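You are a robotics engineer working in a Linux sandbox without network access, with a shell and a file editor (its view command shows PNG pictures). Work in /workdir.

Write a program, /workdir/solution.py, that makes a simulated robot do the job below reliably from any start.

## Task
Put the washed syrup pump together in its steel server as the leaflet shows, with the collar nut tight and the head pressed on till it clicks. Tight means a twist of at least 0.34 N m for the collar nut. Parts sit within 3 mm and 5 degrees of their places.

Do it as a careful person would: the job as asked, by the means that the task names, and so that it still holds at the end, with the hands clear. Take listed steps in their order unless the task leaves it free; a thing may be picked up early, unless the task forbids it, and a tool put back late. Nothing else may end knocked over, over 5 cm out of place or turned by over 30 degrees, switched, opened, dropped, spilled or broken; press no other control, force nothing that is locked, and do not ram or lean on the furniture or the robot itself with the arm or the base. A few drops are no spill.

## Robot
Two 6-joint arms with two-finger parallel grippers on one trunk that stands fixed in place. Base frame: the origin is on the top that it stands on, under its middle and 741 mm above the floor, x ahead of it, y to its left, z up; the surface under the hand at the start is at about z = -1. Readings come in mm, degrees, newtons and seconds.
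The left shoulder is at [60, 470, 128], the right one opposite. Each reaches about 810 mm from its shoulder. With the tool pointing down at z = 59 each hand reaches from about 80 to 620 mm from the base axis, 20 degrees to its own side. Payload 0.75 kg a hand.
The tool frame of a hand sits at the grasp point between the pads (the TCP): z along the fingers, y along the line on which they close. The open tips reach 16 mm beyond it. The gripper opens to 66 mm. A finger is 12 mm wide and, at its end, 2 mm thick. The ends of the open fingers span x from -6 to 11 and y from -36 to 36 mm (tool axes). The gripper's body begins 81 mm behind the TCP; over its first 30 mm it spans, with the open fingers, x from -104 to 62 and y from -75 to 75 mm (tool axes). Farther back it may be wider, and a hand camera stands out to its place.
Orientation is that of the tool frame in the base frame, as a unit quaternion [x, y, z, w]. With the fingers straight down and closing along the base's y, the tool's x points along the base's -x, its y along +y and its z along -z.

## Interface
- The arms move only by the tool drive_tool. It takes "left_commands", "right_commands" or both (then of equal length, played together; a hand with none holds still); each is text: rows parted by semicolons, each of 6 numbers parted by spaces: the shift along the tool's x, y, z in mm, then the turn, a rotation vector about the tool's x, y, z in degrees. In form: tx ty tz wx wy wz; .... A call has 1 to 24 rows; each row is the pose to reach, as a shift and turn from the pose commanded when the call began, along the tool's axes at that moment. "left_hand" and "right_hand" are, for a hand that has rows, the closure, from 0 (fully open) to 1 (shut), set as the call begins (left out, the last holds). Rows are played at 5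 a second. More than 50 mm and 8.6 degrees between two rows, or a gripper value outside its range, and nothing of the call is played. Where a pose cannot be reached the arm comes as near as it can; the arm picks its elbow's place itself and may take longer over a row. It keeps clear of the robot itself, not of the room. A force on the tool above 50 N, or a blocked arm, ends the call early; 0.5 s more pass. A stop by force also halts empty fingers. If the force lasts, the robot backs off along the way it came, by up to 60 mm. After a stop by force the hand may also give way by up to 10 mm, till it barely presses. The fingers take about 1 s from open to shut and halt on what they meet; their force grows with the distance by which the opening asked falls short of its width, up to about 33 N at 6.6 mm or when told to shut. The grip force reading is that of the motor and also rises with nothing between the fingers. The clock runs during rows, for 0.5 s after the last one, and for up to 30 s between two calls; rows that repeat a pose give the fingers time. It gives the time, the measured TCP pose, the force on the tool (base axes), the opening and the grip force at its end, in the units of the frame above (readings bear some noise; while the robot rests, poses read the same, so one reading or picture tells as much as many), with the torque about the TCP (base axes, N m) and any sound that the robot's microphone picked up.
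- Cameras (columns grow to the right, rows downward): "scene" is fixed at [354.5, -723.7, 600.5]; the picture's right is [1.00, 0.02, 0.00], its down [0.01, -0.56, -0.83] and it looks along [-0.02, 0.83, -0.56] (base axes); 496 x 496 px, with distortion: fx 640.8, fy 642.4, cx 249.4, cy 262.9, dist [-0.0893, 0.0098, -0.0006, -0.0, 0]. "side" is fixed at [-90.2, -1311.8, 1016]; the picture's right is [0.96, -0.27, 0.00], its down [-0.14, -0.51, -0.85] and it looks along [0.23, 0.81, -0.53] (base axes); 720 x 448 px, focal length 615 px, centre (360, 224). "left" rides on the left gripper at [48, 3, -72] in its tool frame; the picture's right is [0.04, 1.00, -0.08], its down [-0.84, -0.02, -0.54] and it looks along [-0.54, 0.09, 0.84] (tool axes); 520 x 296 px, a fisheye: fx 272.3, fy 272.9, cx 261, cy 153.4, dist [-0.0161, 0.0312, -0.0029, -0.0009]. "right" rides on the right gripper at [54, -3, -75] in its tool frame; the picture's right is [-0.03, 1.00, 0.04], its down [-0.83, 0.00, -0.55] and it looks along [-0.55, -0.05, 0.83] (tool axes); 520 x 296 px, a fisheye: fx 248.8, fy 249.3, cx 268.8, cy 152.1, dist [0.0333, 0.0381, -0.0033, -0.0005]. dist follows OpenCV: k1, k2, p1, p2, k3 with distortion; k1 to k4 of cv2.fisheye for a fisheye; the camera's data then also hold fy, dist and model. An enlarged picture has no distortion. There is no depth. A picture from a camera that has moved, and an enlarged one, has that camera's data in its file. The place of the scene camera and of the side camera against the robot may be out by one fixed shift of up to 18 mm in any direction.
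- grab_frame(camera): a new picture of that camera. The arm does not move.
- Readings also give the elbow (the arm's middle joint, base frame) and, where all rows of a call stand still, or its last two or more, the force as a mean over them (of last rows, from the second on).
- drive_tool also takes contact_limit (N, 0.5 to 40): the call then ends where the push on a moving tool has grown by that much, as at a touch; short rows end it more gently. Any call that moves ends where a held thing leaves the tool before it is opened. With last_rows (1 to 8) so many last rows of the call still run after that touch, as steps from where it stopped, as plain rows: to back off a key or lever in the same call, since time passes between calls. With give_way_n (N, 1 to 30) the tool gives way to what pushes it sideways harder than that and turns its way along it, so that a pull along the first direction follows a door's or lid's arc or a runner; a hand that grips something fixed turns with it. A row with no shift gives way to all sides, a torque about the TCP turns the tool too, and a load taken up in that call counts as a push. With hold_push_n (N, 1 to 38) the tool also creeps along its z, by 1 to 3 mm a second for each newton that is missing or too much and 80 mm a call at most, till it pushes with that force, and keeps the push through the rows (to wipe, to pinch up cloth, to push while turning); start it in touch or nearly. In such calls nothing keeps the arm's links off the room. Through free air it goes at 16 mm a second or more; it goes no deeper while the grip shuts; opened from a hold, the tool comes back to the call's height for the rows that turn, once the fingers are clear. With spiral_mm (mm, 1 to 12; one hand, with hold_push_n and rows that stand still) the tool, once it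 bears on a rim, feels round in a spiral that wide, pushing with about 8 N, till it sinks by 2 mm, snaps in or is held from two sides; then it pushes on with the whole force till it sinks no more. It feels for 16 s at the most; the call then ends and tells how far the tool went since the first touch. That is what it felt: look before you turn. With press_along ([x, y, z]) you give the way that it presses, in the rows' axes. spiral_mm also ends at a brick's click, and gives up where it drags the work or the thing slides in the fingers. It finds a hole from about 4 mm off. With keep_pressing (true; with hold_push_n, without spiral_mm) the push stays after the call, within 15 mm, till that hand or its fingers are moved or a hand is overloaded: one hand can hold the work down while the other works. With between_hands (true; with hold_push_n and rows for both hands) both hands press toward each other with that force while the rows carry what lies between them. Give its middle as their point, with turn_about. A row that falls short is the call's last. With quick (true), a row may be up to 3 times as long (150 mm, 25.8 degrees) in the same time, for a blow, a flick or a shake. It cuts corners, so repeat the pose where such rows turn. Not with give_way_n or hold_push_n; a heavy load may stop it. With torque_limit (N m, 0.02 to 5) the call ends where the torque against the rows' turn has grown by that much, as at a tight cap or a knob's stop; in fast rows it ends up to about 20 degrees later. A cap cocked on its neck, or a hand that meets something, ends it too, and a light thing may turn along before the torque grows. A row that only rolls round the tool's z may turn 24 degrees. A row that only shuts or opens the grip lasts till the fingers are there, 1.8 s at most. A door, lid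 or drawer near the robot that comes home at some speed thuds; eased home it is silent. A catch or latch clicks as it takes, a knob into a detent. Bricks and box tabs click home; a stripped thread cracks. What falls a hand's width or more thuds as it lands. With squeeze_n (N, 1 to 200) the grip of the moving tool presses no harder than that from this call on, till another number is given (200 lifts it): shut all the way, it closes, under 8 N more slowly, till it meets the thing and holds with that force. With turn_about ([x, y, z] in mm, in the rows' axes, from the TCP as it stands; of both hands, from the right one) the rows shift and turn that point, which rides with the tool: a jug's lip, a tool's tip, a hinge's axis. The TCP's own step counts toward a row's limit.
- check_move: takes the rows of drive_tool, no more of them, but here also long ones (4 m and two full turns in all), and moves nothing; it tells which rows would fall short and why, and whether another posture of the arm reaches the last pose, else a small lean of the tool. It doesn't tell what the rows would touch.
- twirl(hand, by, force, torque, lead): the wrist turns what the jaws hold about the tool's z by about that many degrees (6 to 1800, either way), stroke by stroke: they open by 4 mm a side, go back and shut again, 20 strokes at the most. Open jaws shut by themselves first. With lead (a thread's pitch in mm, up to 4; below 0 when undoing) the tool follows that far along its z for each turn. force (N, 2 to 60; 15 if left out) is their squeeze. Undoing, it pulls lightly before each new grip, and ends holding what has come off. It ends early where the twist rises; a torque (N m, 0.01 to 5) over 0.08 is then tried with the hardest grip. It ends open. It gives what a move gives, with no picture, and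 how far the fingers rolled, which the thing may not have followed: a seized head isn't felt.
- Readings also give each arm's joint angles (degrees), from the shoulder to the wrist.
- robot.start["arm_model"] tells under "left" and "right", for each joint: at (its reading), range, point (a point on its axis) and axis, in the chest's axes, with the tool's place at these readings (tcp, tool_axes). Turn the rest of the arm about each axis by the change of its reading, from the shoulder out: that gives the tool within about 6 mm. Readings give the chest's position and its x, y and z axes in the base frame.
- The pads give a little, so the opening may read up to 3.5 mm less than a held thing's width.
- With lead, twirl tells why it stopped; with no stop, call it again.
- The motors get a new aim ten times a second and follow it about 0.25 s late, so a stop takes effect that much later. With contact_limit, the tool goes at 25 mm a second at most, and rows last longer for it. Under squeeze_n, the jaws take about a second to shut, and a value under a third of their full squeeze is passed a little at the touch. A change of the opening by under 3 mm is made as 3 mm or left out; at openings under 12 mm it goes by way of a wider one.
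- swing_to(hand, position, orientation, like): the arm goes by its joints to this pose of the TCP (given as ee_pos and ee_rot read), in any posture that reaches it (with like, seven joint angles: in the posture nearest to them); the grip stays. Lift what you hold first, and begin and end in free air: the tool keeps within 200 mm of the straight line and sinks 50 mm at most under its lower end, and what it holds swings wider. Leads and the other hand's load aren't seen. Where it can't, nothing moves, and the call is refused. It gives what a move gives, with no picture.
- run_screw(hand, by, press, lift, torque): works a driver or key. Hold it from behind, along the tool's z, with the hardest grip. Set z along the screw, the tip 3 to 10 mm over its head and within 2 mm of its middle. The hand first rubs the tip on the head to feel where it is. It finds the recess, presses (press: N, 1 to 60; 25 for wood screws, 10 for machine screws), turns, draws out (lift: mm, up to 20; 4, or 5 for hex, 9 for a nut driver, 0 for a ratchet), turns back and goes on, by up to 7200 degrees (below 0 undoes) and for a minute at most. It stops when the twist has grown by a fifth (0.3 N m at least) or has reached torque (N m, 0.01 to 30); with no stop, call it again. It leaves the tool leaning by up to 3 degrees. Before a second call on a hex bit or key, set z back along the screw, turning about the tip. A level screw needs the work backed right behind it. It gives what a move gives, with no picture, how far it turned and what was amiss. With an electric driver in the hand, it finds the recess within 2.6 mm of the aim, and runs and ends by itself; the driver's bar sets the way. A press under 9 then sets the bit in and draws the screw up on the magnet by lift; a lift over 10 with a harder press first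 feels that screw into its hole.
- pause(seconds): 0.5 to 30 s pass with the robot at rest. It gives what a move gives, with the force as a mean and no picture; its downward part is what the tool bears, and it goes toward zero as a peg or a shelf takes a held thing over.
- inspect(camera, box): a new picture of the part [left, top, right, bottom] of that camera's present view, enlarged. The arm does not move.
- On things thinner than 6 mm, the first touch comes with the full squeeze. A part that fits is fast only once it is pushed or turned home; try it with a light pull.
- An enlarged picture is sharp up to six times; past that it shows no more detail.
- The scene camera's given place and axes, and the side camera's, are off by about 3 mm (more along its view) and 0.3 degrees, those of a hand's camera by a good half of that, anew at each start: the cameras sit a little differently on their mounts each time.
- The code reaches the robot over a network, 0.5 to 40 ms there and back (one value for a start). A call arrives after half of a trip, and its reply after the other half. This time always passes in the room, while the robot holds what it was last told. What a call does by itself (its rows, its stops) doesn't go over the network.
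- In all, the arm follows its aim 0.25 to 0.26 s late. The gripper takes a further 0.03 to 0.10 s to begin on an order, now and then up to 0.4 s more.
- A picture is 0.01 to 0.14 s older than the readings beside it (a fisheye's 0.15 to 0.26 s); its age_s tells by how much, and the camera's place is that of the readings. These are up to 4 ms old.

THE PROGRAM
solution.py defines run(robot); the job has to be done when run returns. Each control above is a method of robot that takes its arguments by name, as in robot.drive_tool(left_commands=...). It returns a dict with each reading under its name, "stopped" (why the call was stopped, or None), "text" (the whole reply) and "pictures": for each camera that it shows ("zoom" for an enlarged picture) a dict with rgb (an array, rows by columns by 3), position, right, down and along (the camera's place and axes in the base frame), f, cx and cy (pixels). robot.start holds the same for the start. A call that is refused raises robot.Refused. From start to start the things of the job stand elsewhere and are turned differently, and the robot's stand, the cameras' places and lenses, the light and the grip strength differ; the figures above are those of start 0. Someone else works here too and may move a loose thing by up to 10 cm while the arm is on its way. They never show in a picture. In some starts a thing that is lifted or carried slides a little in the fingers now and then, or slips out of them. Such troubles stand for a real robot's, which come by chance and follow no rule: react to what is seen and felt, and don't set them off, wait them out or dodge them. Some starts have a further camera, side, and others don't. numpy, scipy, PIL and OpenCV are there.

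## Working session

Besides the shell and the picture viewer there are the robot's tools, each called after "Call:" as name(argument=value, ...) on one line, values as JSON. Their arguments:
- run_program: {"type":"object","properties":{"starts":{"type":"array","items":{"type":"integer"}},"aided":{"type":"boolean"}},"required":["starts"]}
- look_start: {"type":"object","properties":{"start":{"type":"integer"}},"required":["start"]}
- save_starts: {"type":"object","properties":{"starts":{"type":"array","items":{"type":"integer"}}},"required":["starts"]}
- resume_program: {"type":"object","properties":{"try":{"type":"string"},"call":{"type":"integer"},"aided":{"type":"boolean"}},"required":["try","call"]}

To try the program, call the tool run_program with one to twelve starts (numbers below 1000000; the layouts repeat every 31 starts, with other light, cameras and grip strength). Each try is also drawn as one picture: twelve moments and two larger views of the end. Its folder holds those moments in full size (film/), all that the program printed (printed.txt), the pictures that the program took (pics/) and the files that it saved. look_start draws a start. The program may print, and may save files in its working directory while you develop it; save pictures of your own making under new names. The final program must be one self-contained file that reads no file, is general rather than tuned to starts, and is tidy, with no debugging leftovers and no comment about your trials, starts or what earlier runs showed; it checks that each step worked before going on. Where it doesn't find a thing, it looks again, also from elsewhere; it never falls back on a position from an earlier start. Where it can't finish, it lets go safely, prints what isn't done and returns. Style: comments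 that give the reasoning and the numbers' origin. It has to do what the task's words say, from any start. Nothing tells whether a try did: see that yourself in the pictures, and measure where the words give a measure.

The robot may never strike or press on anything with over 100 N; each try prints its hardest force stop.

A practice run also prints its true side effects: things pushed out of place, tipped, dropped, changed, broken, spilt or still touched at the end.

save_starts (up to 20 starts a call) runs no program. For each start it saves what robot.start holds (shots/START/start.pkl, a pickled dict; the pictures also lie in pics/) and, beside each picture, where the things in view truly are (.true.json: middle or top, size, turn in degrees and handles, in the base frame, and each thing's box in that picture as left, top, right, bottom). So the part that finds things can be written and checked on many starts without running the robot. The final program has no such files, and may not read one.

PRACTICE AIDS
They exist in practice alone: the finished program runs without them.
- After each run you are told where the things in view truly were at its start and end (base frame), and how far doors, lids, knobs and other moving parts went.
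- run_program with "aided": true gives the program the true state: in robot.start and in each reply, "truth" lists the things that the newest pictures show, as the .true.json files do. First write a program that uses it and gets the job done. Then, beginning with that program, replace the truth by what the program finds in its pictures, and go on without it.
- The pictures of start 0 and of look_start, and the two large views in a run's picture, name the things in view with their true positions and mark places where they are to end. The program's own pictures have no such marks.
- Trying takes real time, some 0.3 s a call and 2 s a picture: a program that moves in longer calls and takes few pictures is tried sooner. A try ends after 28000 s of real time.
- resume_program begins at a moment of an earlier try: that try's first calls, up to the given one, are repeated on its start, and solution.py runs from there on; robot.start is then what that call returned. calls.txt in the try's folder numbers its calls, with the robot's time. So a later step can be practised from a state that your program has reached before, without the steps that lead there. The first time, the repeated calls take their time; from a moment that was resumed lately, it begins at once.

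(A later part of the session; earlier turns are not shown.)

```bash
cd /workdir; cat src/p5_plan.py
```

```text
# ---------------------------------------------------------------------------------------------
# Planning: what is in the way, how to take a part, and how to get there
# ---------------------------------------------------------------------------------------------

def block_points(low, high, spacing=14):
    """Points on the faces of a box."""
    axes = [np.linspace(a, b, int((b - a) / spacing) + 2) for a, b in zip(low, high)]
    grid = np.array(list(itertools.product(*axes)))
    return grid[np.any((grid == low) | (grid == high), axis=1)]


BODY_POINTS = np.vstack([block_points(*block) for block in GRIPPER_BLOCKS])


def finger_points(opening):
    points = []
    for side in (1, -1):
        for low, high in itertools.pairwise(finger_corners(opening, side)):
            cuts = np.linspace(low, high, int((low[0, 2] - high[0, 2]) / 7) + 2)
            points += [*cuts, *(cuts + np.roll(cuts, 1, axis=1)) / 2]
    return np.vstack(points)


def lowest_tip(pose, opening):
    return apply(pose, finger_points(opening))[:, 2].min()


class Unsurveyed:
    """Until the table has been seen, low things may stand anywhere and leaflets along its far side."""

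    @staticmethod
    def distance(points):
        x, _, z = points.T
        return np.minimum(z - 110, np.maximum(440 - x, z - 285))


class Post:
    """An upright cylinder in the way."""

    def __init__(self, x, y, radius, top):
        self.middle, self.radius, self.top = np.array([x, y]), radius, top

    def distance(self, points):
        return np.maximum(norm(points[:, :2] - self.middle, axis=1) - self.radius, points[:, 2] - self.top)


class TurningHand:
    """The room that a gripper takes while it turns the nut on by up to 24 degrees from this pose."""

    def __init__(self, pose):
        points = np.vstack([BODY_POINTS, finger_points(FULL_OPENING)])
        self.tree = KDTree(np.vstack([apply(frame(rot_z(-angle) @ pose[:3, :3], pose[:3, 3]), points)
                                      for angle in (0, 8, 16, 24)]))

    def distance(self, points):
        return self.tree.query(points, distance_upper_bound=70)[0] - 4   # the points lie some mm apart


class Grasp:
    """How a part is taken: across this width, with its axis at this height lying this far
    beyond the TCP, best at this lean of the tool, and with this squeeze. Lower down it may have a waist."""

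    def __init__(self, width, height, depth, lean, force, waist=None):
        self.width, self.height, self.depth, self.lean, self.force = width, height, depth, lean, force
        self.waist = waist or width


GRASPS = {
    "server": Grasp(13.6, 84.0, 6.0, 10, 200),   # by a wall
    "lid": Grasp(43.4, 21.0, 9.0, 10, 200), "cylinder": Grasp(43.0, 95.5, 10.0, 15, 25, waist=35.3),
    "ball": Grasp(12.7, 6.35, 12.0, 0, 15), "spring": Grasp(24.0, 35.0, 8.0, 15, 20),
    "plunger": Grasp(17.8, 91.0, 6.0, 15, 200), "nut": Grasp(54.6, 13.0, 9.0, 0, 200),
    "ring": Grasp(29.2, 7.0, 11.5, 5, 15), "head": Grasp(45.0, 21.5, 10.0, 10, 200),
}


class Seat:
    """Where a part goes. Its own height `lip` passes the top of the part `mouth`, lined up to
    within `slack`. It is let go with its foot at the height `release` on its parent, or where it
    meets the force, and comes to rest at the height `rest`."""

    def __init__(self, mouth, lip, parent, release, rest, force=10, slack=0.5):
        self.mouth, self.lip, self.parent = mouth, lip, parent
        self.release, self.rest, self.force, self.slack = release, rest, force, slack


SEATS = {
    "lid": Seat("server", 0, "server", 86.0, 90.7),
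    "cylinder": Seat("lid", 0, "lid", -58.5, -62.2),
    "inlet ball": Seat("cylinder", 0, "cylinder", 101.0, 5.7, slack=1.5),
    "spring": Seat("cylinder", 0, "cylinder", 80.0, 12.0, slack=0.9),
    "plunger": Seat("cylinder", 0, "cylinder", 51.0, 54.4),
    "nut": Seat("plunger", 18, "lid", 27.0, 25.5),
    "ring": Seat("plunger", 0, "nut", 27.0, 22.4),
    "outlet ball": Seat("plunger", 0, "plunger", 104.0, 87.6, slack=0.9),
    "head": Seat("plunger", 0, "plunger", 83.0, 88.0, force=12),
}
STICKING = ("plunger", "head")
SQUARED = ("lid", "head")   # these have to lie square to the server


def grasp_of(name):
    return GRASPS[name.split()[-1]]


def pinched(name, held):
    """The point of a held part's axis that lies between the pads."""
    return apply(inverse(held), (PAD_X, 0, grasp_of(name).depth)) * UP


class Planner:
    """Checks poses against the reach of the arms and against all that stands on the table."""

    LEANS = (0, 5, 10, 15, 20, 26, 32, 38)
    LOADS = (10.8, 11.3, 11.8)   # N m: what the shoulder surely lifts, and what it may if nothing else goes
    BACK_OFF = 45.0   # along the fingers: there the camera has the part in full view, and near

    def __init__(self, scene):
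        self.scene = scene
        # The camera mast at the origin and the feet of the arms.
        self.fixtures = [Post(0, 0, 50, 1000), *(Post(*SHOULDER[hand][:2], 75, 100) for hand in HANDS)]
        self.clutter, self.most_load = Unsurveyed, self.LOADS[0]
        self.failed = []   # grips that went wrong: (hand, pose)

    def distance(self, points, but=(), brush=0):
        """From each point to the nearest thing, the table and things in the hands aside.

        The relief is only a hull round the things; it counts as thinner by brush.
        """
        gap = np.full(len(points), 60.0)
        low, high = points.min(axis=0) - 60, points.max(axis=0) + 60
        for name, parent in self.scene.parent.items():
            if name not in but and parent not in HANDS:
                pose, shape = self.scene.pose(name), shape_of(name)
                if np.all(pose[:3, 3] > low - 105) and np.all(pose[:3, 3] < high + 105):
                    gap = np.minimum(gap, shape.distance(apply(inverse(pose), points) / self.scene.scale))
        for post in self.fixtures:
            gap = np.minimum(gap, post.distance(points))
        return np.minimum(gap, self.clutter.distance(points) + brush)

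    def room(self, hand, pose, opening, touching=(), load=None, doubt=6):
        """The least gap around gripper, forearm and load; the named parts do not count.

        What is far from the fingertips is known less well and counts as nearer by the doubt.
        With a doubt below zero, the fingers may brush the relief.
        """
        elbow, wrist, _ = arm_points(hand, joints_for(hand, pose))
        near = finger_points(opening) if load is None else np.vstack([finger_points(opening), load])
        body = apply(pose, BODY_POINTS)
        return min(self.distance(apply(pose, near), touching, max(0, -doubt)).min(),
                   self.distance(body, touching).min() - max(doubt, -2), body[:, 2].min() - self.scene.table - 6,
                   self.distance(np.linspace(wrist, elbow, 8)).min() - 32 - doubt)

    def strain(self, hand, poses, holding=None):
        """How awkward the poses are for the arm: 0 is easy, and beyond its range infinite."""
        q = np.array([self.scene.joints_at(hand, pose) for pose in poses])
        spare = np.minimum(q - JOINT_LOW, JOINT_HIGH - q).min()
        load = max(shoulder_load(joints, weight_of(holding)) for joints in q)
        if spare < 0 or load > self.most_load:
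            return np.inf
        return max(0, 1 - spare / 15) ** 2 + (abs(q[:, 3]).max() / 70) ** 2 + max(0, load - 9.3) ** 2

    def tool_at(self, name, place, axes):
        """The tool's pose when it holds the part upright with its foot at the place. Its tips stay off the table."""
        grasp = grasp_of(name)
        pose = frame(axes, place + grasp.height * self.scene.scale * UP - axes @ (PAD_X, 0, grasp.depth))
        tips = np.vstack([finger_corners(self.opening_for(name), side)[0] for side in (1, -1)])
        return shifted(pose, max(0, self.scene.table + 1.5 - apply(pose, tips)[:, 2].min()) * UP)

    def tool_on(self, name, axes, at=0):
        """The tool's pose for taking a part where it is, this far (in the part's axes) from the usual point."""
        up = grasp_of(name).height * UP
        return self.tool_at(name, self.scene.points(name, at + up) - self.scene.scale * up, axes)

    def hold_on(self, name, axes, at):
        """The part's pose in the tool's frame once it is taken so."""
        return inverse(self.tool_on(name, axes, at)) @ self.scene.pose(name)

    def opening_for(self, name):
        return min(FULL_OPENING, grasp_of(name).width + 18)

    def pick_cost(self, hand, name, pose, doubt=6):
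        """How hard it is to come to this pose with open fingers, and to lift a part from there."""
        back = shifted(pose, -self.BACK_OFF * pose[:3, 2])
        poses = [pose, nudged(pose, step_between(pose, back) / 2), back, shifted(pose, 40 * UP)]
        if not in_range(self.scene.joints_at(hand, pose)):
            return np.inf
        room = np.inf
        for pose in poses:
            room = min(room, self.room(hand, pose, self.opening_for(name), (name,), doubt=doubt))
            if room < 2:
                return np.inf
        return self.strain(hand, poses, name) + 6 / (room - 1)

    def entry_place(self, name, above=0.0):
        """Where a part's foot is when it is about to enter."""
        seat = SEATS[name]
        return self.scene.points(seat.mouth, shape_of(seat.mouth).height * UP) + (above - seat.lip) * UP

    def release_place(self, name):
        return self.scene.points(SEATS[name].parent, SEATS[name].release * UP)

    def head_place(self):
        """Where the head's foot is in the finished pump, with the plunger upright."""
        rise = sum(SEATS[name].rest for name in ("cylinder", "plunger", "head"))
        return self.scene.pose("lid")[:3, 3] + self.scene.scale * rise * UP

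    def place_cost(self, hand, name, yaw, lean):
        places = self.entry_place(name, 14 + SEATS[name].lip), self.release_place(name)
        poses = [self.tool_at(name, place, pointing_down(yaw, lean)) for place in places]
        cost = self.strain(hand, poses, name) if -15 < lean < 46 else np.inf   # or a push would tip it in the grip
        if cost < np.inf:
            room = min(self.room(hand, pose, self.opening_for(name), PARTS) for pose in poses)
            cost += np.inf if room < 5 else 6 / (room - 1)
        return cost

    def yaws(self, hand, place, step=15):
        return heading(place - SHOULDER[hand]) + np.arange(-120, 121, step)

    def approaches(self, hand, name, step, leans):
        """The tool axes and points that suit a part's shape, each with a cost for not being the best."""
        pose, grasp = self.scene.pose(name), grasp_of(name)
        if tilt_of(pose) < 60:
            for yaw, lean in itertools.product(self.yaws(hand, pose[:3, 3], step), leans):
                if name != "head" or abs(wrap(heading(pose[:, 0]) - yaw, 180)) < 32:   # the spout between the fingers
                    yield pointing_down(yaw, lean), 0 * UP, ((lean - grasp.lean) / 22) ** 2
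            return
        # Toppled, it is the easier to stand up the nearer its top it is held, and the more the tool leans
        # that way. The tool may also roll round it, as long as the upper fingertip gets past its axis.
        most = np.degrees(np.arcsin(2 * (TOPPLED[name][1] - 8) / self.opening_for(name)))
        for flip, lean, roll, down in itertools.product((0, 180), range(-30, 41, 10), np.linspace(-most, most, 5),
                                                        np.arange(0, grasp.height - 15, 24)):
            axes = turn(roll * pose[:3, 2]) @ pointing_down(heading(pose[:, 2]) + flip, lean if flip else -lean)
            yield axes, -down * UP, ((90 - lean) / 60) ** 2 + (roll / 25) ** 2 + down / 40

    def grips(self, name, tight=True):
        """All ways to take a part where it is: (cost, hand, axes, point), the best first.

        In a tight corner the search gets finer and gives up the safety margins step by step.
        """
        ways = []
        for step, leans, doubt in ((15, self.LEANS, 6), (4, range(-10, 45, 2), -2), (8, self.LEANS, -10)):
            for hand in HANDS:
                for axes, at, cost in self.approaches(hand, name, step, leans):
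                    pose = self.tool_on(name, axes, at)
                    cost += (self.pick_cost(hand, name, pose, doubt)
                             + (wrap(yaw_of(pose) - heading(pose[:3, 3] - SHOULDER[hand])) / 150) ** 2
                             + sum(2 for who, was in self.failed if who == hand
                                   and norm((pose - was)[:3, 3]) < 15 and abs(wrap(yaw_of(pose) - yaw_of(was))) < 20))
                    if cost < np.inf:
                        ways.append((cost, hand, axes, at))
            if ways or not tight:
                break
        return sorted(ways, key=lambda way: way[0])

    def grip_cost(self, name):
        """How hard it is to take a part with all margins kept; 10 if that cannot be done."""
        ways = self.grips(name, tight=False) if name in self.scene.parent else []
        return min([10] + [way[0] for way in ways])

    def blocker(self, name):
        """Another loose part without which this one could be taken, or None."""
        before = self.scene.snapshot()
        for other in PARTS[1:]:
            if other != name and self.scene.parent.get(other) == "table":
                self.scene.forget(other)
                freed = self.grip_cost(name) < 10
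                self.scene.revert(before)
                if freed:
                    return other
        return None

    def rehearse(self, names, shift):
        """How hard each of these parts will be to take at its turn, with the server shifted so."""
        scene, before, costs = self.scene, self.scene.snapshot(), {}
        scene.nominal["server"] = shifted(scene.nominal["server"], shift)
        for name, seat in SEATS.items():
            if name in names:
                costs[name] = self.grip_cost(name)
            scene.put(name, seat.parent, frame(position=seat.rest * UP), [0] * 6)
        scene.revert(before)
        return costs

    def wall_grip(self, shift):
        """The best way to drag the empty server: cost, hand, tool axes and the middle of the wall to hold.

        The leading wall is best, since the server then trails straight behind it.
        """
        pose, ways = self.scene.pose("server"), []
        for hand, side, flip, lean in itertools.product(HANDS, range(0, 360, 90), (90, -90), self.LEANS):
            middle, axes = rot_z(side) @ (53.8, 0, 0), pointing_down(heading(pose[:, 0]) + side + flip, lean)
            place = self.scene.points("server", middle)
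            cost = sum(self.pick_cost(hand, "server", self.tool_at("server", place + way, axes)) for way in (0, shift))
            cost += (lean / 25) ** 2 - 0.5 * unit(place - pose[:3, 3]) @ unit(shift)
            ways.append((cost, hand, axes, middle))
        return min(ways, key=lambda way: way[0])

    def server_shift(self):
        """How to shift the empty server if it shuts a part in, or None."""
        scene, place = self.scene, self.scene.pose("server")[:3, 3]
        near = [name for name in scene.parent if norm(scene.pose(name)[:3, 3] - place) < 260]
        now = self.rehearse(near, 0)
        shut_in = [name for name in now if now[name] == 10 and self.rehearse([name], 1000 * UP)[name] < 10]
        if not shut_in:
            return None
        skin = np.vstack([scene.points("server", SHAPES["server"].skin) + z * UP for z in (5, 20)])
        least, shifts = min(12, self.distance(skin, ["server"]).min() - 1), [(sum(now.values()), None)]
        for shift in np.vstack([circle(radius, 0, 12) for radius in (30, 60, 90)]):
            if all(self.distance(skin + share * shift, ["server"]).min() > least for share in np.linspace(0.1, 1, 10)):
                # From 520 mm on, the nearer hand has to lean to reach the pump.
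                far = max(0, min(norm((place + shift - SHOULDER[hand])[:2]) for hand in HANDS) - 520)
                cost = self.wall_grip(shift)[0] / 4 + (far / 50) ** 2 + norm(shift) / 150
                if cost < 10 and min(self.rehearse(shut_in, shift).values()) < 10:
                    shifts.append((cost + sum(self.rehearse(near, shift).values()), shift))
        return min(shifts, key=lambda pair: pair[0])[1]

    def place_yaw(self, hand, name, lean, twist):
        """The best yaw of the tool at the seat, with its cost. Twist is the part's yaw less the tool's."""
        server = self.scene.pose("server")
        outward = heading(server[:3, 3] - SHOULDER[hand])
        if name in SQUARED:
            yaws = outward + wrap(heading(server[:, 0]) - twist - outward + np.arange(0, 360, 90))
        else:
            yaws = self.yaws(hand, server[:3, 3])
        return min((self.place_cost(hand, name, yaw, lean) + ((yaw - outward) / 100) ** 2, yaw) for yaw in yaws)

    def direct(self, name):
        """The best way for one hand to take a part and seat it, or None."""
        best, known = (np.inf, None), {}
        for cost, hand, *way in self.grips(name):
            if cost > best[0]:
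                break
            hold = tuple(np.rint(lean_and_twist(self.hold_on(name, *way))) * (1, name in SQUARED))
            if (hand, hold) not in known:
                known[hand, hold] = self.place_yaw(hand, name, *hold)[0]
            best = min(best, (cost + known[hand, hold], (hand, *way)), key=lambda pair: pair[0])
        return best[1]

    def free_spots(self, name):
        """Places on the table with room for a part, those handiest for both arms first. With each
        come the points round it where something stands."""
        grid, shape = table_grid((40, -520), (660, 520), 4, self.scene.table), shape_of(name)
        gaps = np.min([self.distance(grid.reshape(-1, 3) + height * UP, (name,)) for height in (5, 20)], axis=0)
        free = gaps.reshape(grid.shape[:2]) > 3
        room = 4 * cv2.distanceTransform(np.uint8(free), cv2.DIST_L2, 5)
        spots, spare = grid[::4, ::4].reshape(-1, 3), room[::4, ::4].ravel() - shape.girth
        farthest = np.max([norm((spots - SHOULDER[hand])[:, :2], axis=1) for hand in HANDS], axis=0)
        cost = np.maximum(farthest, 520) / 40 + 40 / np.maximum(spare, 1) + np.maximum(200 - spots[:, 0], 0) / 60
        usable = (spare > 7) & (spots[:, 0] > 125)
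        for spot in spots[usable][np.argsort(cost[usable])]:
            yield spot, grid[~free][norm(grid[~free] - spot, axis=1) < max(shape.radius, shape.height / 2) + 20]

    def stand_for(self, hand, name, held):
        """Where on the table to put a part that is held so, to be seated from there; or None.

        A toppled part that this grip cannot stand up is laid where a better grip can be had.
        """
        scene, lean = self.scene, lean_and_twist(held)[0]

        def rated(spot, around, yaw, lying):
            rest = toppled(name, scene.scale, np.sign(lean)) if lying else np.eye(4)
            stand = frame(rot_z(yaw), (*spot[:2], 0)) @ rest
            pose = shifted(holder(held, stand), scene.table * UP)
            gap = shape_of(name).distance(apply(inverse(pose @ held), around + 10 * UP)).min(initial=20)
            if gap < 7:
                return np.inf, stand
            outward = heading(spot - SHOULDER[hand])
            askew = wrap(heading(-stand[:, 2]) - outward) / 50 if lying else (yaw - outward) / 150
            return self.pick_cost(hand, name, pose) + 10 / gap + askew ** 2, stand

        before, awkward = scene.snapshot(), []
        try:
            for lying in (False, True) if name in TOPPLED and abs(lean) > 45 else (False,):
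                for spot, around in itertools.islice(self.free_spots(name), 70):
                    least, stand = min((rated(spot, around, yaw, lying) for yaw in self.yaws(hand, spot)),
                                       key=lambda pair: pair[0])
                    scene.put(name, "table", holder(held, stand) @ held, [0] * 6)
                    if least < np.inf and len(awkward) < 10 and (lying or self.direct(name)):
                        if (cost := self.grip_cost(name)) < 2.5:
                            return stand
                        if not lying:
                            awkward.append((least + cost, stand))
                if awkward:
                    return min(awkward, key=lambda pair: pair[0])[1]
        finally:
            scene.revert(before)
        return None

    def relay(self, name):
        """The best way to take a part that has to go by a free spot, or None."""
        tried = set()
        for _, hand, *way in self.grips(name):
            held = self.hold_on(name, *way)
            kind = hand, round(lean_and_twist(held)[0])
            if kind not in tried and self.stand_for(hand, name, held) is not None:
                return hand, *way
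            tried.add(kind)
        return None

    def way_for(self, name):
        """The hand, tool axes and point with which to take a part."""
        for load in self.LOADS:
            self.most_load = load
            if way := self.direct(name) or self.relay(name):
                return way
        raise GiveUp(f"no hand can bring the {name} to the server")

    def viewpoint(self, hand, point, overhead):
        """A pose from which the hand's camera sees a point, aslant or from straight above; or None."""
        poses = []
        distances, leans = ((120, 150), (-12, -20)) if overhead else ((170, 200), (0, 12))
        for distance, lean, swing in itertools.product(distances, leans, range(-165, 166, 15)):
            axes = pointing_down(heading(point - SHOULDER[hand]) + swing, lean)
            eye = frame(axes) @ self.scene.mount[hand]
            pose = frame(axes, point + distance * (UP if overhead else -eye[:3, 2]) - eye[:3, 3])
            cost = self.strain(hand, [pose]) + abs(swing) / 150 + distance / 100
            if cost < np.inf and self.room(hand, pose, FULL_OPENING) > 12:
                poses.append((cost, pose))
        return min(poses, key=lambda pair: pair[0], default=(0, None))[1]

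    def stroke(self, hand):
        """How the hand best swings round the nut: a cost, then the lean, the middle yaw and the swing either way.

        Some reach is kept in hand: the server slides as it is twisted, and a stretched arm presses unevenly.
        """
        place, strokes = self.scene.pose("nut")[:3, 3], [(np.inf, 0, 0, 0)]
        slide = 6 * unit(place - SHOULDER[hand])
        for lean in self.LEANS:
            def free(yaw):
                pose = self.tool_on("nut", pointing_down(yaw, lean))
                return (self.strain(hand, [pose, shifted(pose, slide)]) < 1.5
                        and self.room(hand, pose, FULL_OPENING, PARTS) > 8)

            elbow = self.scene.joints_at(hand, self.tool_on("nut", pointing_down(heading(slide), lean)))[2]
            for is_free, yaws in itertools.groupby(self.yaws(hand, place), free):
                yaws = list(yaws)
                half = min(90, (yaws[-1] - yaws[0]) / 2)
                if is_free and len(yaws) > 2:
                    strokes.append((lean + 600 / half + 0.8 * max(0, 50 - elbow), lean, np.mean(yaws), half))
        return min(strokes)

    @contextlib.contextmanager
    def minding(self, obstacle):
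        self.fixtures.append(obstacle)
        try:
            yield
        finally:
            self.fixtures.pop()

    def steadying(self, hand):
        """Poses by which the fingertips come from afar to bear on a corner of the lid, or None.

        The hand leans far back there, so that the other one has room at the nut.
        """
        ways, stack = [], self.scene.stack("server")
        corners = self.scene.points("lid", circle(62, 10, 8)[1::2])
        for corner, lean, swing in itertools.product(corners, range(40, 71, 5), range(-36, 37, 12)):
            outward = corner - SHOULDER[hand]
            axes = pointing_down(heading(outward) + swing, lean)
            over = frame(axes, corner - axes @ (0, 0, TIP_Z) + 15 * UP)
            afar = frame(pointing_down(heading(outward) + swing, 35), over[:3, 3] - 140 * axes[:, 2] - 30 * UP)
            way = [afar, *between(afar, over, 30, 7), shifted(over, -15 * UP)]
            cost = self.strain(hand, way[-1:]) + norm(outward) / 100
            if cost < np.inf and (room := min(self.room(hand, pose, 0, stack) for pose in way)) > 6:
                ways.append((cost + self.strain(hand, way) + 40 / room, way))
        cost, way = min(ways, key=lambda pair: pair[0], default=(np.inf, None))
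        return way if cost < np.inf else None

    def load_points(self, hand):
        name = self.scene.held_by(hand)
        return None if name is None else apply(self.scene.relative(name), self.scene.scale * shape_of(name).skin)

    def within_reach(self, hand, pose):
        """The pose, drawn in or pushed out as far as the arm's reach demands, and tilted as its wrist does."""
        outward = unit((pose[:3, 3] - SHOULDER[hand]) * (1, 1, 0))
        postures = (self.scene.joints_at(hand, shifted(pose, shift * outward))
                    for shift in sorted(range(-240, 241, 10), key=abs))
        spare = (0, 0, 6)   # at its limit the elbow is only 4 mm from full stretch
        q = next((q for q in postures if in_range(q[:3] - spare)), self.scene.joints_at(hand, pose))
        return self.scene.tool(hand, np.clip(q, JOINT_LOW, JOINT_HIGH))

    def carry_cost(self, hand, pose):
        room = self.room(hand, pose, self.scene.opening[hand], load=self.load_points(hand))
        return min(self.strain(hand, [pose], self.scene.held_by(hand)), 10) + 30 / max(room, 1)

    def route(self, hand, goal):
        """Poses up, round the shoulder and down to the goal, no higher than needed."""
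        start, load = self.scene.tool(hand), self.load_points(hand)
        opening = self.scene.opening[hand]
        wanted = min(22, *(self.room(hand, pose, opening, load=load) - 2 for pose in (start, goal)))
        high_rooms = [self.room(hand, shifted(pose, 250 * UP), opening, load=load) - 2 for pose in (start, goal)]

        def spare_across(pose):
            """The arm trails its rows and cuts corners, so this leg needs more room, unless it ends by a tall thing."""
            needs = [room + 0.3 * norm((pose - end)[:2, 3]) for room, end in zip(high_rooms, (start, goal))]
            return self.room(hand, pose, opening, load=load) - min(22, *needs)

        best = (-np.inf, None)
        for height in np.arange(min(start[2, 3], goal[2, 3]), 430, 25):
            tops = [self.within_reach(hand, shifted(pose, max(0, height - pose[2, 3]) * UP)) for pose in (start, goal)]
            across = [self.within_reach(hand, pose) for pose in arc(hand, *tops)]
            legs = [between(start, tops[0], 30, 7), across, between(tops[1], goal, 30, 7)]
            upright = min(self.room(hand, pose, opening, load=load) for pose in legs[0] + legs[2])
            lowest = min(apply(pose, finger_points(opening) if load is None else load)[:, 2].min() for pose in across)
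            spare = min(upright - wanted, *map(spare_across, across), lowest - self.scene.table - 35)
            best = max(best, (spare, legs), key=lambda pair: pair[0])
            if spare >= 0:
                break
        if best[0] < -14:
            raise NoWay(f"no clear way for the {hand} hand")
        return best[1]


def arc(hand, start, end):
    """Poses between two others as the joints turn evenly, at most about 38 mm and 7 degrees apart."""
    def poses(count):
        return [forward(hand, q) for q in np.linspace(joints_for(hand, start), joints_for(hand, end), count + 1)]

    steps = np.array([step_between(*pair) for pair in itertools.pairwise(poses(6))])
    return poses(int(6 * max(norm(steps[:, :3], axis=1).max() / 38, norm(steps[:, 3:], axis=1).max() / 7)) + 1)[1:]
```

```bash
cd /workdir; cat src/p2_shapes.py; cat t33.py
```

```text
# ---------------------------------------------------------------------------------------------
# Shapes. Sizes were measured in enlarged pictures; the whole pump shares one scale factor,
# which the filter finds anew. A part's origin is the middle of its foot, z its axis.
# ---------------------------------------------------------------------------------------------

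class Shape:
    """What a part looks like and what room it takes.

    rings (radius, z), squares (half width, z) and lines (polylines) are its sharp edges.
    rods (start, end, radius) are round walls, whose outline depends on the eye.
    tubes (inner radius, outer radius, bottom, top) and boxes (the same in half widths) are solid.
    """

    SPACING = 2.5   # between edge samples
    ROUGH = 0.12    # how far the true edges may lie from these
    SKIN = 0.3      # solids shrink by this, so that they do not hide their own edges
    SURE = 0.6      # share of the outline that has to show: the part gives 0.7 up, others under 0.45

    def __init__(self, rings=(), squares=(), lines=(), rods=(), tubes=(), boxes=(), period=0):
        self.rods = [(np.array(a, float), np.array(b, float), r) for a, b, r in rods]
        self.tubes, self.boxes = tubes, boxes
        self.period = period   # the turn about z that leaves its looks unchanged; 0: any
        self.height = max(solid[3] for solid in (*tubes, *boxes))
        self.curves = []
        for radius, z in rings:
            points = circle(radius, z, max(28, int(2 * np.pi * radius / self.SPACING)))
            self.curves.append((points, unit(np.cross(UP, points))))
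        sides = [[rot_z(a) @ (w, -w, z), rot_z(a) @ (w, w, z)]
                 for w, z in squares for a in range(0, 360, 90)]
        for line in (*sides, *lines):
            pieces = [self.along(a, b) for a, b in itertools.pairwise(np.array(line, float))]
            self.curves.append(tuple(np.vstack(column) for column in zip(*pieces)))
        self.skin = self.outer_points()
        self.radius = norm(self.skin[:, :2], axis=1).max()
        self.girth = max(solid[1] for solid in (*tubes, *boxes))   # the same without corners and spout

    def along(self, start, end):
        count = int(np.clip(norm(end - start) / self.SPACING, 1, 22))
        points = start + (np.arange(count)[:, None] + 0.5) / count * (end - start)
        return points, np.tile(unit(end - start), (count, 1))

    def outer_points(self):
        points = [circle(r, z, 16) for _, r, low, high in self.tubes
                  for z in np.linspace(low, high, int((high - low) / 12) + 2)]
        for _, w, low, high in self.boxes:
            for z, angle in itertools.product((low, high), range(0, 360, 90)):
                points.append(np.linspace((w, -w, z), (w, w, z), 9) @ rot_z(angle).T)
        points += [np.linspace(a, b, 6) + (0, 0, dz) for a, b, r in self.slanted_rods() for dz in (-r, r)]
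        return np.vstack(points)

    def slanted_rods(self):
        return [rod for rod in self.rods if norm((rod[1] - rod[0])[:2]) > 0]

    def outlines(self, eye):
        for start, end, radius in self.rods:
            axis = unit(end - start)
            toward = eye - start - axis * (axis @ (eye - start))
            cosine = radius / max(norm(toward), 1e-6)
            if cosine < 0.9:
                for side in (1, -1):
                    out = cosine * unit(toward) + side * np.sqrt(1 - cosine ** 2) * np.cross(axis, unit(toward))
                    yield self.along(start + radius * out, end + radius * out)

    def edges(self, eye):
        """Points, tangents and curve numbers of the edges that an eye (in its frame) can see."""
        curves = [*self.curves, *self.outlines(eye)]
        points, tangents = (np.vstack(column) for column in zip(*curves))
        numbers = np.concatenate([np.full(len(c[0]), k) for k, c in enumerate(curves)])
        seen = ~self.hides(eye, points, self.SKIN)
        return points[seen], tangents[seen], numbers[seen]

    def hides(self, eye, points, shrink):
        """Whether the line from each point to the eye passes through the solids."""
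        ray = eye - points
        ray[abs(ray) < 1e-6] = 1e-6
        hidden = np.zeros(len(points), bool)
        for square, solids in ((False, self.tubes), (True, self.boxes)):
            for inner, outer, low, high in solids:
                ends = (np.array([[low + shrink], [high - shrink]]) - points[:, 2]) / ray[:, 2]
                enter, leave = np.clip(ends.min(0), 0, 1), np.clip(ends.max(0), 0, 1)
                farthest = np.maximum(*(norm((points + t[:, None] * ray)[:, :2], np.inf if square else 2, 1)
                                        for t in (enter, leave)))
                if square:
                    walls = ((outer - shrink) * np.array([[[-1]], [[1]]]) - points[:, :2]) / ray[:, :2]
                    crosses = np.maximum(enter, walls.min(0).max(1)) < np.minimum(leave, walls.max(0).min(1))
                else:
                    nearest = np.clip(-(points * ray)[:, :2].sum(1) / (ray[:, :2] ** 2).sum(1), enter, leave)
                    crosses = norm((points + nearest[:, None] * ray)[:, :2], axis=1) < outer - shrink
                hidden |= (enter < leave) & crosses & (farthest > inner + shrink)
        for start, end, radius in self.slanted_rods():
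            for bead in np.linspace(start, end, 8):
                share = np.clip(((bead - points) * ray).sum(1) / (ray * ray).sum(1), 0, 1)
                hidden |= norm(points + share[:, None] * ray - bead, axis=1) < radius - shrink
        return hidden

    def distance(self, points):
        """Distance from points to the part, with its bores taken as filled."""
        gaps = []
        for order, solids in ((2, self.tubes), (np.inf, self.boxes)):
            radial = norm(points[:, :2], order, 1)
            for _, outer, low, high in solids:
                side, end = radial - outer, np.maximum(low - points[:, 2], points[:, 2] - high)
                gaps.append(np.where((side > 0) & (end > 0), np.hypot(side, end), np.maximum(side, end)))
        for start, end, radius in self.slanted_rods():
            share = np.clip((points - start) @ (end - start) / norm(end - start) ** 2, 0, 1)
            gaps.append(norm(points - start - share[:, None] * (end - start), axis=1) - radius)
        return np.min(gaps, axis=0)


class Ball(Shape):
    """A mirror ball. On the table its rim is faint, but the horizon in it is plain to see."""

    def __init__(self, radius, on_table):
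        super().__init__(tubes=[(0, radius, 0, 2 * radius)])
        self.on_table = on_table

    def edges(self, eye):
        middle = self.radius * UP
        view = unit(eye - middle)
        across = unit(np.cross(view, (0.31, 0.95, 0.02)))
        ring = circle(1, 0, 32 if self.on_table else 96)
        sine = self.radius / norm(eye - middle)
        rim = sine * view + np.sqrt(1 - sine ** 2) * (ring[:, :1] * across + ring[:, 1:2] * np.cross(view, across))
        curves = [rim, unit(view + ring)] if self.on_table else [rim]
        tangents = [unit(np.roll(curve, -1, 0) - np.roll(curve, 1, 0)) for curve in curves]
        return middle + self.radius * np.vstack(curves), np.vstack(tangents), np.arange(len(curves)).repeat(len(ring))


class Coil(Shape):
    """A right-handed spring whose ends lie flat. Its edges are the two sides of its wire."""

    ROUGH = 0.3   # the wire is faceted, and its underside mirrors the table
    SURE = 0.47

    def __init__(self, radius, wire, height, turns, flat):
        super().__init__(tubes=[(radius - wire, radius + wire, 0, height)], period=360)
        wound = (np.arange(16 * turns) + 0.5) / 16
        self.wire = wire
        self.path = np.c_[radius * np.cos(2 * np.pi * wound), radius * np.sin(2 * np.pi * wound),
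                          np.interp(wound, [flat, turns - flat], [wire + 0.5, height - wire - 0.5])]

    def edges(self, eye):
        tangents = unit(np.gradient(self.path, axis=0))
        side = self.wire * unit(np.cross(tangents, eye - self.path))
        quarters = np.arange(2 * len(side)) * 4 // (2 * len(side))
        return np.vstack([self.path + side, self.path - side]), np.vstack([tangents] * 2), quarters


def wall(radius, low, high):
    return (0, 0, low), (0, 0, high), radius


SERVER_CORNERS = [[(x, y, 20), (x, y, 97.8)] for x in (-60.6, 60.6) for y in (-60.6, 60.6)]
NECK = dict(rings=[(21.55, 29.7), (19.3, 29.7), (18.0, 28.4), (21.7, 10.1)], rods=[wall(21.75, 10.5, 28)],
            tubes=[(18.0, 21.6, 0, 28.4), (19.3, 21.55, 20, 29.7)])
SHAPES = {
    "server": Shape(
        squares=[(60.6, 97.8), (48.3, 97.8), (47.0, 96.1)], lines=SERVER_CORNERS,
        boxes=[(47.0, 60.6, 0, 96.1), (48.3, 60.6, 90, 97.8)], period=90),
    "closed": Shape(   # the server under its lid, for finding it again
        squares=[(60.6, 97.8), (57.6, 100.6)], lines=SERVER_CORNERS, boxes=[(0, 60.6, 0, 97.8)], period=90),
    "lid": Shape(squares=[(57.6, 10.0)], boxes=[(15, 57.6, 7, 10.0), (15, 46.3, 0, 8)], period=90, **NECK),
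    "neck": Shape(**NECK),   # of the seated lid, whose edge cannot be told from the server's rim in glare
    "cylinder": Shape(
        rings=[(21.5, 99.8), (15.6, 99.8), (14.1, 98.4), (21.5, 91.2), (17.65, 0)],
        rods=[wall(17.65, 1, 90), wall(21.5, 91.2, 99.8)],
        tubes=[(14.1, 17.65, 0, 95), (14.1, 21.5, 91.2, 98.4), (15.6, 21.5, 95, 99.8)]),
    "ball": Ball(6.35, on_table=True), "lifted ball": Ball(6.35, on_table=False),
    "spring": Coil(11.25, 0.95, 43.0, turns=7, flat=0.65),
    "plunger": Shape(
        rings=[(8.3, 101.5), (7.3, 101.5), (13.8, 11.9), (13.75, 0.5), (13.8, 4.7), (13.8, 7.2)],
        rods=[wall(8.9, 13, 57), wall(8.9, 57, 100.5), wall(13.8, 1, 11.9)],
        tubes=[(7.3, 8.9, 10, 100.6), (7.3, 8.3, 90, 101.5), (0, 13.8, 0, 11.9)]),
    "nut": Shape(
        rings=[(27.2, 22.4), (9.4, 22.4), (27.25, 0)], rods=[wall(27.5, 0, 22.4)],
        tubes=[(9.4, 27.2, 0, 22.4)]),
    "ring": Shape(
        rings=[(14.6, 13.6), (10.3, 13.6), (9.3, 12.65), (14.6, 0)], rods=[wall(14.6, 0, 13.6)],
        tubes=[(9.3, 14.6, 0, 12.65), (10.3, 14.6, 9, 13.6)]),
    # The spout points along the head's x.
    "head": Shape(
        rings=[(18.55, 29.3), (22.5, 25.4), (22.5, 17.5), (15.65, 0)],
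        rods=[wall(22.5, 17.5, 25.4), wall(15.65, 0, 14), ((23, 0, 20.5), (56, 0, 20.5), 4.85),
              ((62.8, 0, 16), (66.9, 0, 7), 4.85)],
        tubes=[(0, 15.65, 0, 18), (0, 22.5, 17.5, 25.4), (0, 18.55, 20, 29.3)], period=360),
}
# The tall parts topple when they fall. From their sizes: the axis's tilt then, and the middle's height.
TOPPLED = {"cylinder": (87.6, 19.75), "spring": (90.0, 12.2), "plunger": (93.2, 11.65)}


def toppled(name, scale, side=1):
    """The pose of a part that lies with its middle over the origin and its top toward this side of x."""
    tilt, height = TOPPLED[name]
    axes = rot_y(side * tilt)
    return frame(axes, scale * (height * UP - SHAPES[name].height / 2 * axes[:, 2]))


# The gripper in tool axes, measured in pictures from the side. A finger is a wedge; each row
# is one cut through it: z, x from and to, and y from and to beyond half the opening.
FINGER = np.array([(16.5, -1.4, 8.7, 0.0, 1.2), (-31, -17.9, 21.0, 4.4, 22.0),
                   (-47, -24.0, 30.0, 6.5, 26.0), (-70, -24.0, 30.0, 8.0, 27.0)])
# The three edges of a fingertip that stand out against the table in the hand's own camera.
FINGER_OUTLINE = np.array([[(-1.4, -0.1, 16.5), (-11.2, 2.55, -11.5)], [(-1.4, -0.1, 16.5), (8.7, -0.1, 16.5)],
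                           [(8.7, 0.8, 16.5), (14.05, 13.95, -11.5)]])
PAD_X = 3.5        # the middle of the fingertips
TIP_Z = FINGER[0, 0]
FULL_OPENING = 66.0
# Rail, hand camera, the bracket opposite to it and the wrist, by their opposite corners.
GRIPPER_BLOCKS = [((-18, -74, -96), (22, 74, -70)), ((20, -13, -95), (67, 13, -66)),
                  ((-112, -26, -142), (-30, 26, -96)), ((-36, -30, -200), (22, 30, -96))]


def finger_corners(opening, side):
    """Corners of each cut through one finger, in order round the cut."""
    return np.array([[(x, side * (opening / 2 + y), z) for x, y in ((x0, y0), (x1, y0), (x1, y1), (x0, y1))]
                     for z, x0, x1, y0, y1 in FINGER])


def fingers_hide(eye, points, opening, margin=0.8):
    """Whether the line from each point to the eye (in tool axes) passes through a finger."""
    hidden = np.zeros(len(points), bool)
    for side in (1, -1):
        for low, high in itertools.pairwise(finger_corners(opening, side)):
            planes = ConvexHull(np.vstack([low, high]), qhull_options="QJ").equations
            outside = points @ planes[:, :3].T + planes[:, 3] - margin
            rate = (eye - points) @ planes[:, :3].T
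            crossing = -outside / np.where(abs(rate) < 1e-9, 1e-9, rate)
            enter = np.where(rate < 0, crossing, 0).max(axis=1)
            leave = np.where(rate >= 0, crossing, 1).min(axis=1)
            hidden |= np.maximum(enter, 0) < np.minimum(leave, 1)
    return hidden


def finger_edges(opening):
    """The fingertips' outline, like Shape.edges."""
    ends = np.vstack([(FINGER_OUTLINE + (0, opening / 2, 0)) * (1, side, 1) for side in (1, -1)])
    points = np.vstack([np.linspace(a, b, 18)[1:-1] for a, b in ends])
    return points, unit(ends[:, 1] - ends[:, 0]).repeat(16, axis=0), np.arange(len(ends)).repeat(16)
exec(open('/workdir/t30.py').read())
import re
for run in sys.argv[1:]:
    txt=open(f'/workdir/runs/{run}/dev.txt').read()
    ends=[int(x) for x in re.findall(r'#(\d+) twist_home M',txt)]
    starts=[max(int(x) for x in re.findall(r'#(\d+) press',txt) if int(x)<e) for e in ends]
    rows={};free=[]
    for i,(n,kw,r) in enumerate(load(run)):
        if n=='drive_tool' and 'refused' not in r:
            h='left' if 'left_commands' in kw else 'right'
            y={t['name']:t['yaw'] for t in r.get('truth',[])}
            rows[i]=(r[h+'_moment'][2],r[h+'_force'][2],y.get('server lid',0),y.get('collar nut',0),r[h+'_grasp_force'])
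            if 'torque_limit' in kw and not r['stopped']: free.append(r[h+'_moment'][2])
    print(run,'free',free)
    for a,b in zip(starts,ends):
        print('  M',' '.join(f'{rows[i][0]*100:.0f}' for i in range(a,b)),'| F',round(np.mean([rows[i][1] for i in range(a+1,b)]),1),'grip',rows[a][4],'lid',wrap(rows[b][2]-rows[a][2]),'nut',wrap(rows[b][3]-rows[a][3]),'rel',wrap(rows[b][3]-rows[b][2]))
```

```bash
cd /workdir; ls runs | tail -20; cat t30.py; grep -v '^  #' runs/051*/dev.txt | cut -c1-170 | tail -70
```

```text
048_start253
048_start255
048_start256
048_start259
048_start263
048_start265
048_start267
049_start279
049_start280
049_start282
049_start283
049_start285
049_start288
049_start289
049_start291
049_start292
050_start279
050_start280
050_start285
051_start285
import sys,os,glob
os.makedirs('/tmp/mock',exist_ok=True);os.chdir('/tmp/mock')
exec(''.join(open(f).read() for f in sorted(glob.glob('/workdir/src/p*.py')))+open('/workdir/devtail.py').read())
class Z: n=0
ROBOT[0]=Z
def load(run):
    f=open(f'/workdir/runs/{run}/log.pkl','rb')
    while True:
        try: yield pickle.load(f)
        except Exception: break
def dec(p): return p if p['rgb'].ndim==3 else dict(p,rgb=cv2.imdecode(p['rgb'],cv2.IMREAD_COLOR))
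def survey_views(run):
    job=restore(None,run+'/ck_lid.pkl');n=int([l for l in open(f'/workdir/runs/{run}/dev.txt') if l.startswith('CK lid')][0].split()[-1]);V=[]
    for i,(name,kw,r) in zip(range(n+1),load(run)):
        if 'left_ee_pos' in r: last=r
        if name=='grab_frame':
            c=kw['camera'];V.append(View(job.scene,Picture(c,dec(r["pictures"][c]),joints_for(c,read_pose(last,c)) if c in HANDS else None),None,job.eyes.table_tones[c]))
    return job,V
CK nut call 0
#0 direct nut ('right', 50, 0, 0) 
#19 take nut right open 51.8 lean/twist [ -1.2 -49.7] mid [ 3.98 -0.02  8.51] 
#19 fetch nut  
#25 check_mouth nut off [35.8  -1.52 41.01] tilt 0.3 lean -1.2 mid [ 3.96 -0.04  8.57] 
#27 check_mouth nut off [ 1.    1.16 29.17] tilt 0.2 lean -1.2 mid [ 3.96 -0.04  8.56] 
#29 check_mouth nut off [0.35 0.2  4.72] tilt 0.1 lean -1.2 mid [ 3.98 -0.03  8.53] 
#34 check_mouth nut off [-0.09 -0.09  3.72] tilt 0.3 lean -1.2 mid [ 3.98 -0.03  8.52] 
#35 press firm False miss [-0.17 -0.06 -1.66 -0.03  0.34  0.03] F [1.4, 0.7, 2.9] 
#36 check_mouth nut off [-0.04  0.27 -6.4 ] tilt 1.1 lean -0.4 mid [ 3.9  -0.06  8.46] 
#36 enter nut  
#49 press firm False miss [-0.21  0.81 -0.49  0.12  0.09 -0.04] F [0.4, 1.0, 2.3] 
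#50 stroke right [ 7.  0. 37. 90.] 
#50 stroke left [inf  0.  0.  0.] 
#50 stroke right [ 7.  0. 37. 90.] 
#50 stroke right [ 7.  0. 37. 90.] 
#58 regrip_nut z 23.8 off [-0.06  0.08] tilt 0.6 yaw -25.0 server 11.9 open 51.8 
#64 stroke right [ 7.  0. 37. 90.] 
#78 regrip_nut z 23.3 off [0.14 0.09] tilt 0.6 yaw -25.0 server 11.9 open 51.5 
#84 stroke right [ 7.  0. 37. 90.] 
#91 regrip_nut z 22.5 off [0.32 0.3 ] tilt 0.5 yaw -25.0 server 11.9 open 51.5 
#97 stroke right [ 7.  0. 37. 90.] 
#104 regrip_nut z 21.4 off [ 0.27 -0.01] tilt 0.5 yaw -25.0 server 11.9 open 51.5 
#110 stroke right [ 7.  0. 37. 90.] 
#117 regrip_nut z 20.5 off [0.45 0.1 ] tilt 0.5 yaw -25.0 server 11.9 open 51.5 
#122 heard None stopped stopped in row 4 (right hand): the torque grew by the amount asked; the commanded pose is now the measured one
#122 steadying left (array([ 364., -155.,  103.]), -40, 55, array([-71.,  47.,  56.,  45.,  37., -62.])) 
#132 regrip_nut z 19.9 off [0.29 0.13] tilt 0.5 yaw -25.0 server 11.9 open 51.8 
#132 steadying left (array([ 365., -154.,  103.]), -40, 55, array([-70.,  47.,  56.,  45.,  37., -62.])) 
#137 steadying left (array([ 365., -152.,  103.]), -39, 55, array([-70.,  47.,  57.,  46.,  37., -63.])) 
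#163 press firm True miss [ 1.17 -2.72 17.49 -0.24 -0.31  0.05] F [-2.1, 4.9, 14.4] 
#178 press firm True miss [ 0.09  0.08  3.98  0.02 -0.25 -0.01] F [0.1, 0.0, 13.6] 
#186 twist_home M [-0.11, 0.02, 0.01] 
#192 stroke right [ 7.  0. 37. 90.] 
#199 regrip_nut z 19.6 off [ 0.04 -0.13] tilt 0.6 yaw -25.0 server 10.6 open 52.6 
#202 steadying left (array([ 365., -152.,  103.]), -39, 55, array([-70.,  47.,  57.,  46.,  37., -63.])) 
#208 regrip_nut z 19.3 off [0.08 0.05] tilt 0.6 yaw -25.0 server 10.6 open 53.3 
#208 steadying left (array([ 366., -151.,  103.]), -39, 55, array([-70.,  47.,  58.,  46.,  37., -63.])) 
#213 steadying left (array([ 366., -151.,  103.]), -39, 55, array([-70.,  47.,  58.,  46.,  37., -63.])) 
#226 press firm False miss [-0.22  1.53 -6.36  0.73  0.75  0.02] F [0.3, -0.6, 1.6] 
#230 press firm True miss [ 1.12  0.97  3.54  0.27 -0.24 -0.01] F [3.2, 1.4, 14.0] 
#248 twist_home M [-0.07, -0.2, -0.02] 
#254 stroke right [ 7.  0. 37. 90.] 
#261 regrip_nut z 19.2 off [0.64 0.17] tilt 0.6 yaw -25.0 server 10.6 open 52.9 
#262 heard None stopped stopped in row 4 (right hand): the torque grew by the amount asked; the commanded pose is now the measured one
#262 steadying left (array([ 369., -148.,  103.]), -39, 55, array([-70.,  46.,  58.,  46.,  36., -63.])) 
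#275 regrip_nut z 19.3 off [0.14 0.07] tilt 0.5 yaw -25.0 server 10.6 open 52.9 
#275 steadying left (array([ 369., -147.,  103.]), -39, 55, array([-70.,  46.,  58.,  46.,  36., -63.])) 
#280 steadying left (array([ 358., -176.,  102.]), -41, 60, array([-72.,  50.,  53.,  54.,  35., -69.])) 
#304 press firm True miss [ 0.81 -1.13 17.66 -0.75 -0.6  -0.21] F [1.3, -4.0, 13.4] 
#310 press firm True miss [ 0.1   0.29  4.01  0.06 -0.1   0.15] F [0.3, -0.9, 15.9] 
#321 twist_home M [0.15, 0.05, 0.0] 
#333 seat nut  cpu28
#338 overview  
#339 measure nut True z 19.1 off [ 0.16 -0.14] tilt 0.4 yaw -25.1 
#339 check_seat nut z 19.2 off [0. 0.] tilt 0.0 yaw 0.0 seated True TRUE [([427.0, -193.0, 114.0], -2.0, 0, [103.0, 126.0])] 
```

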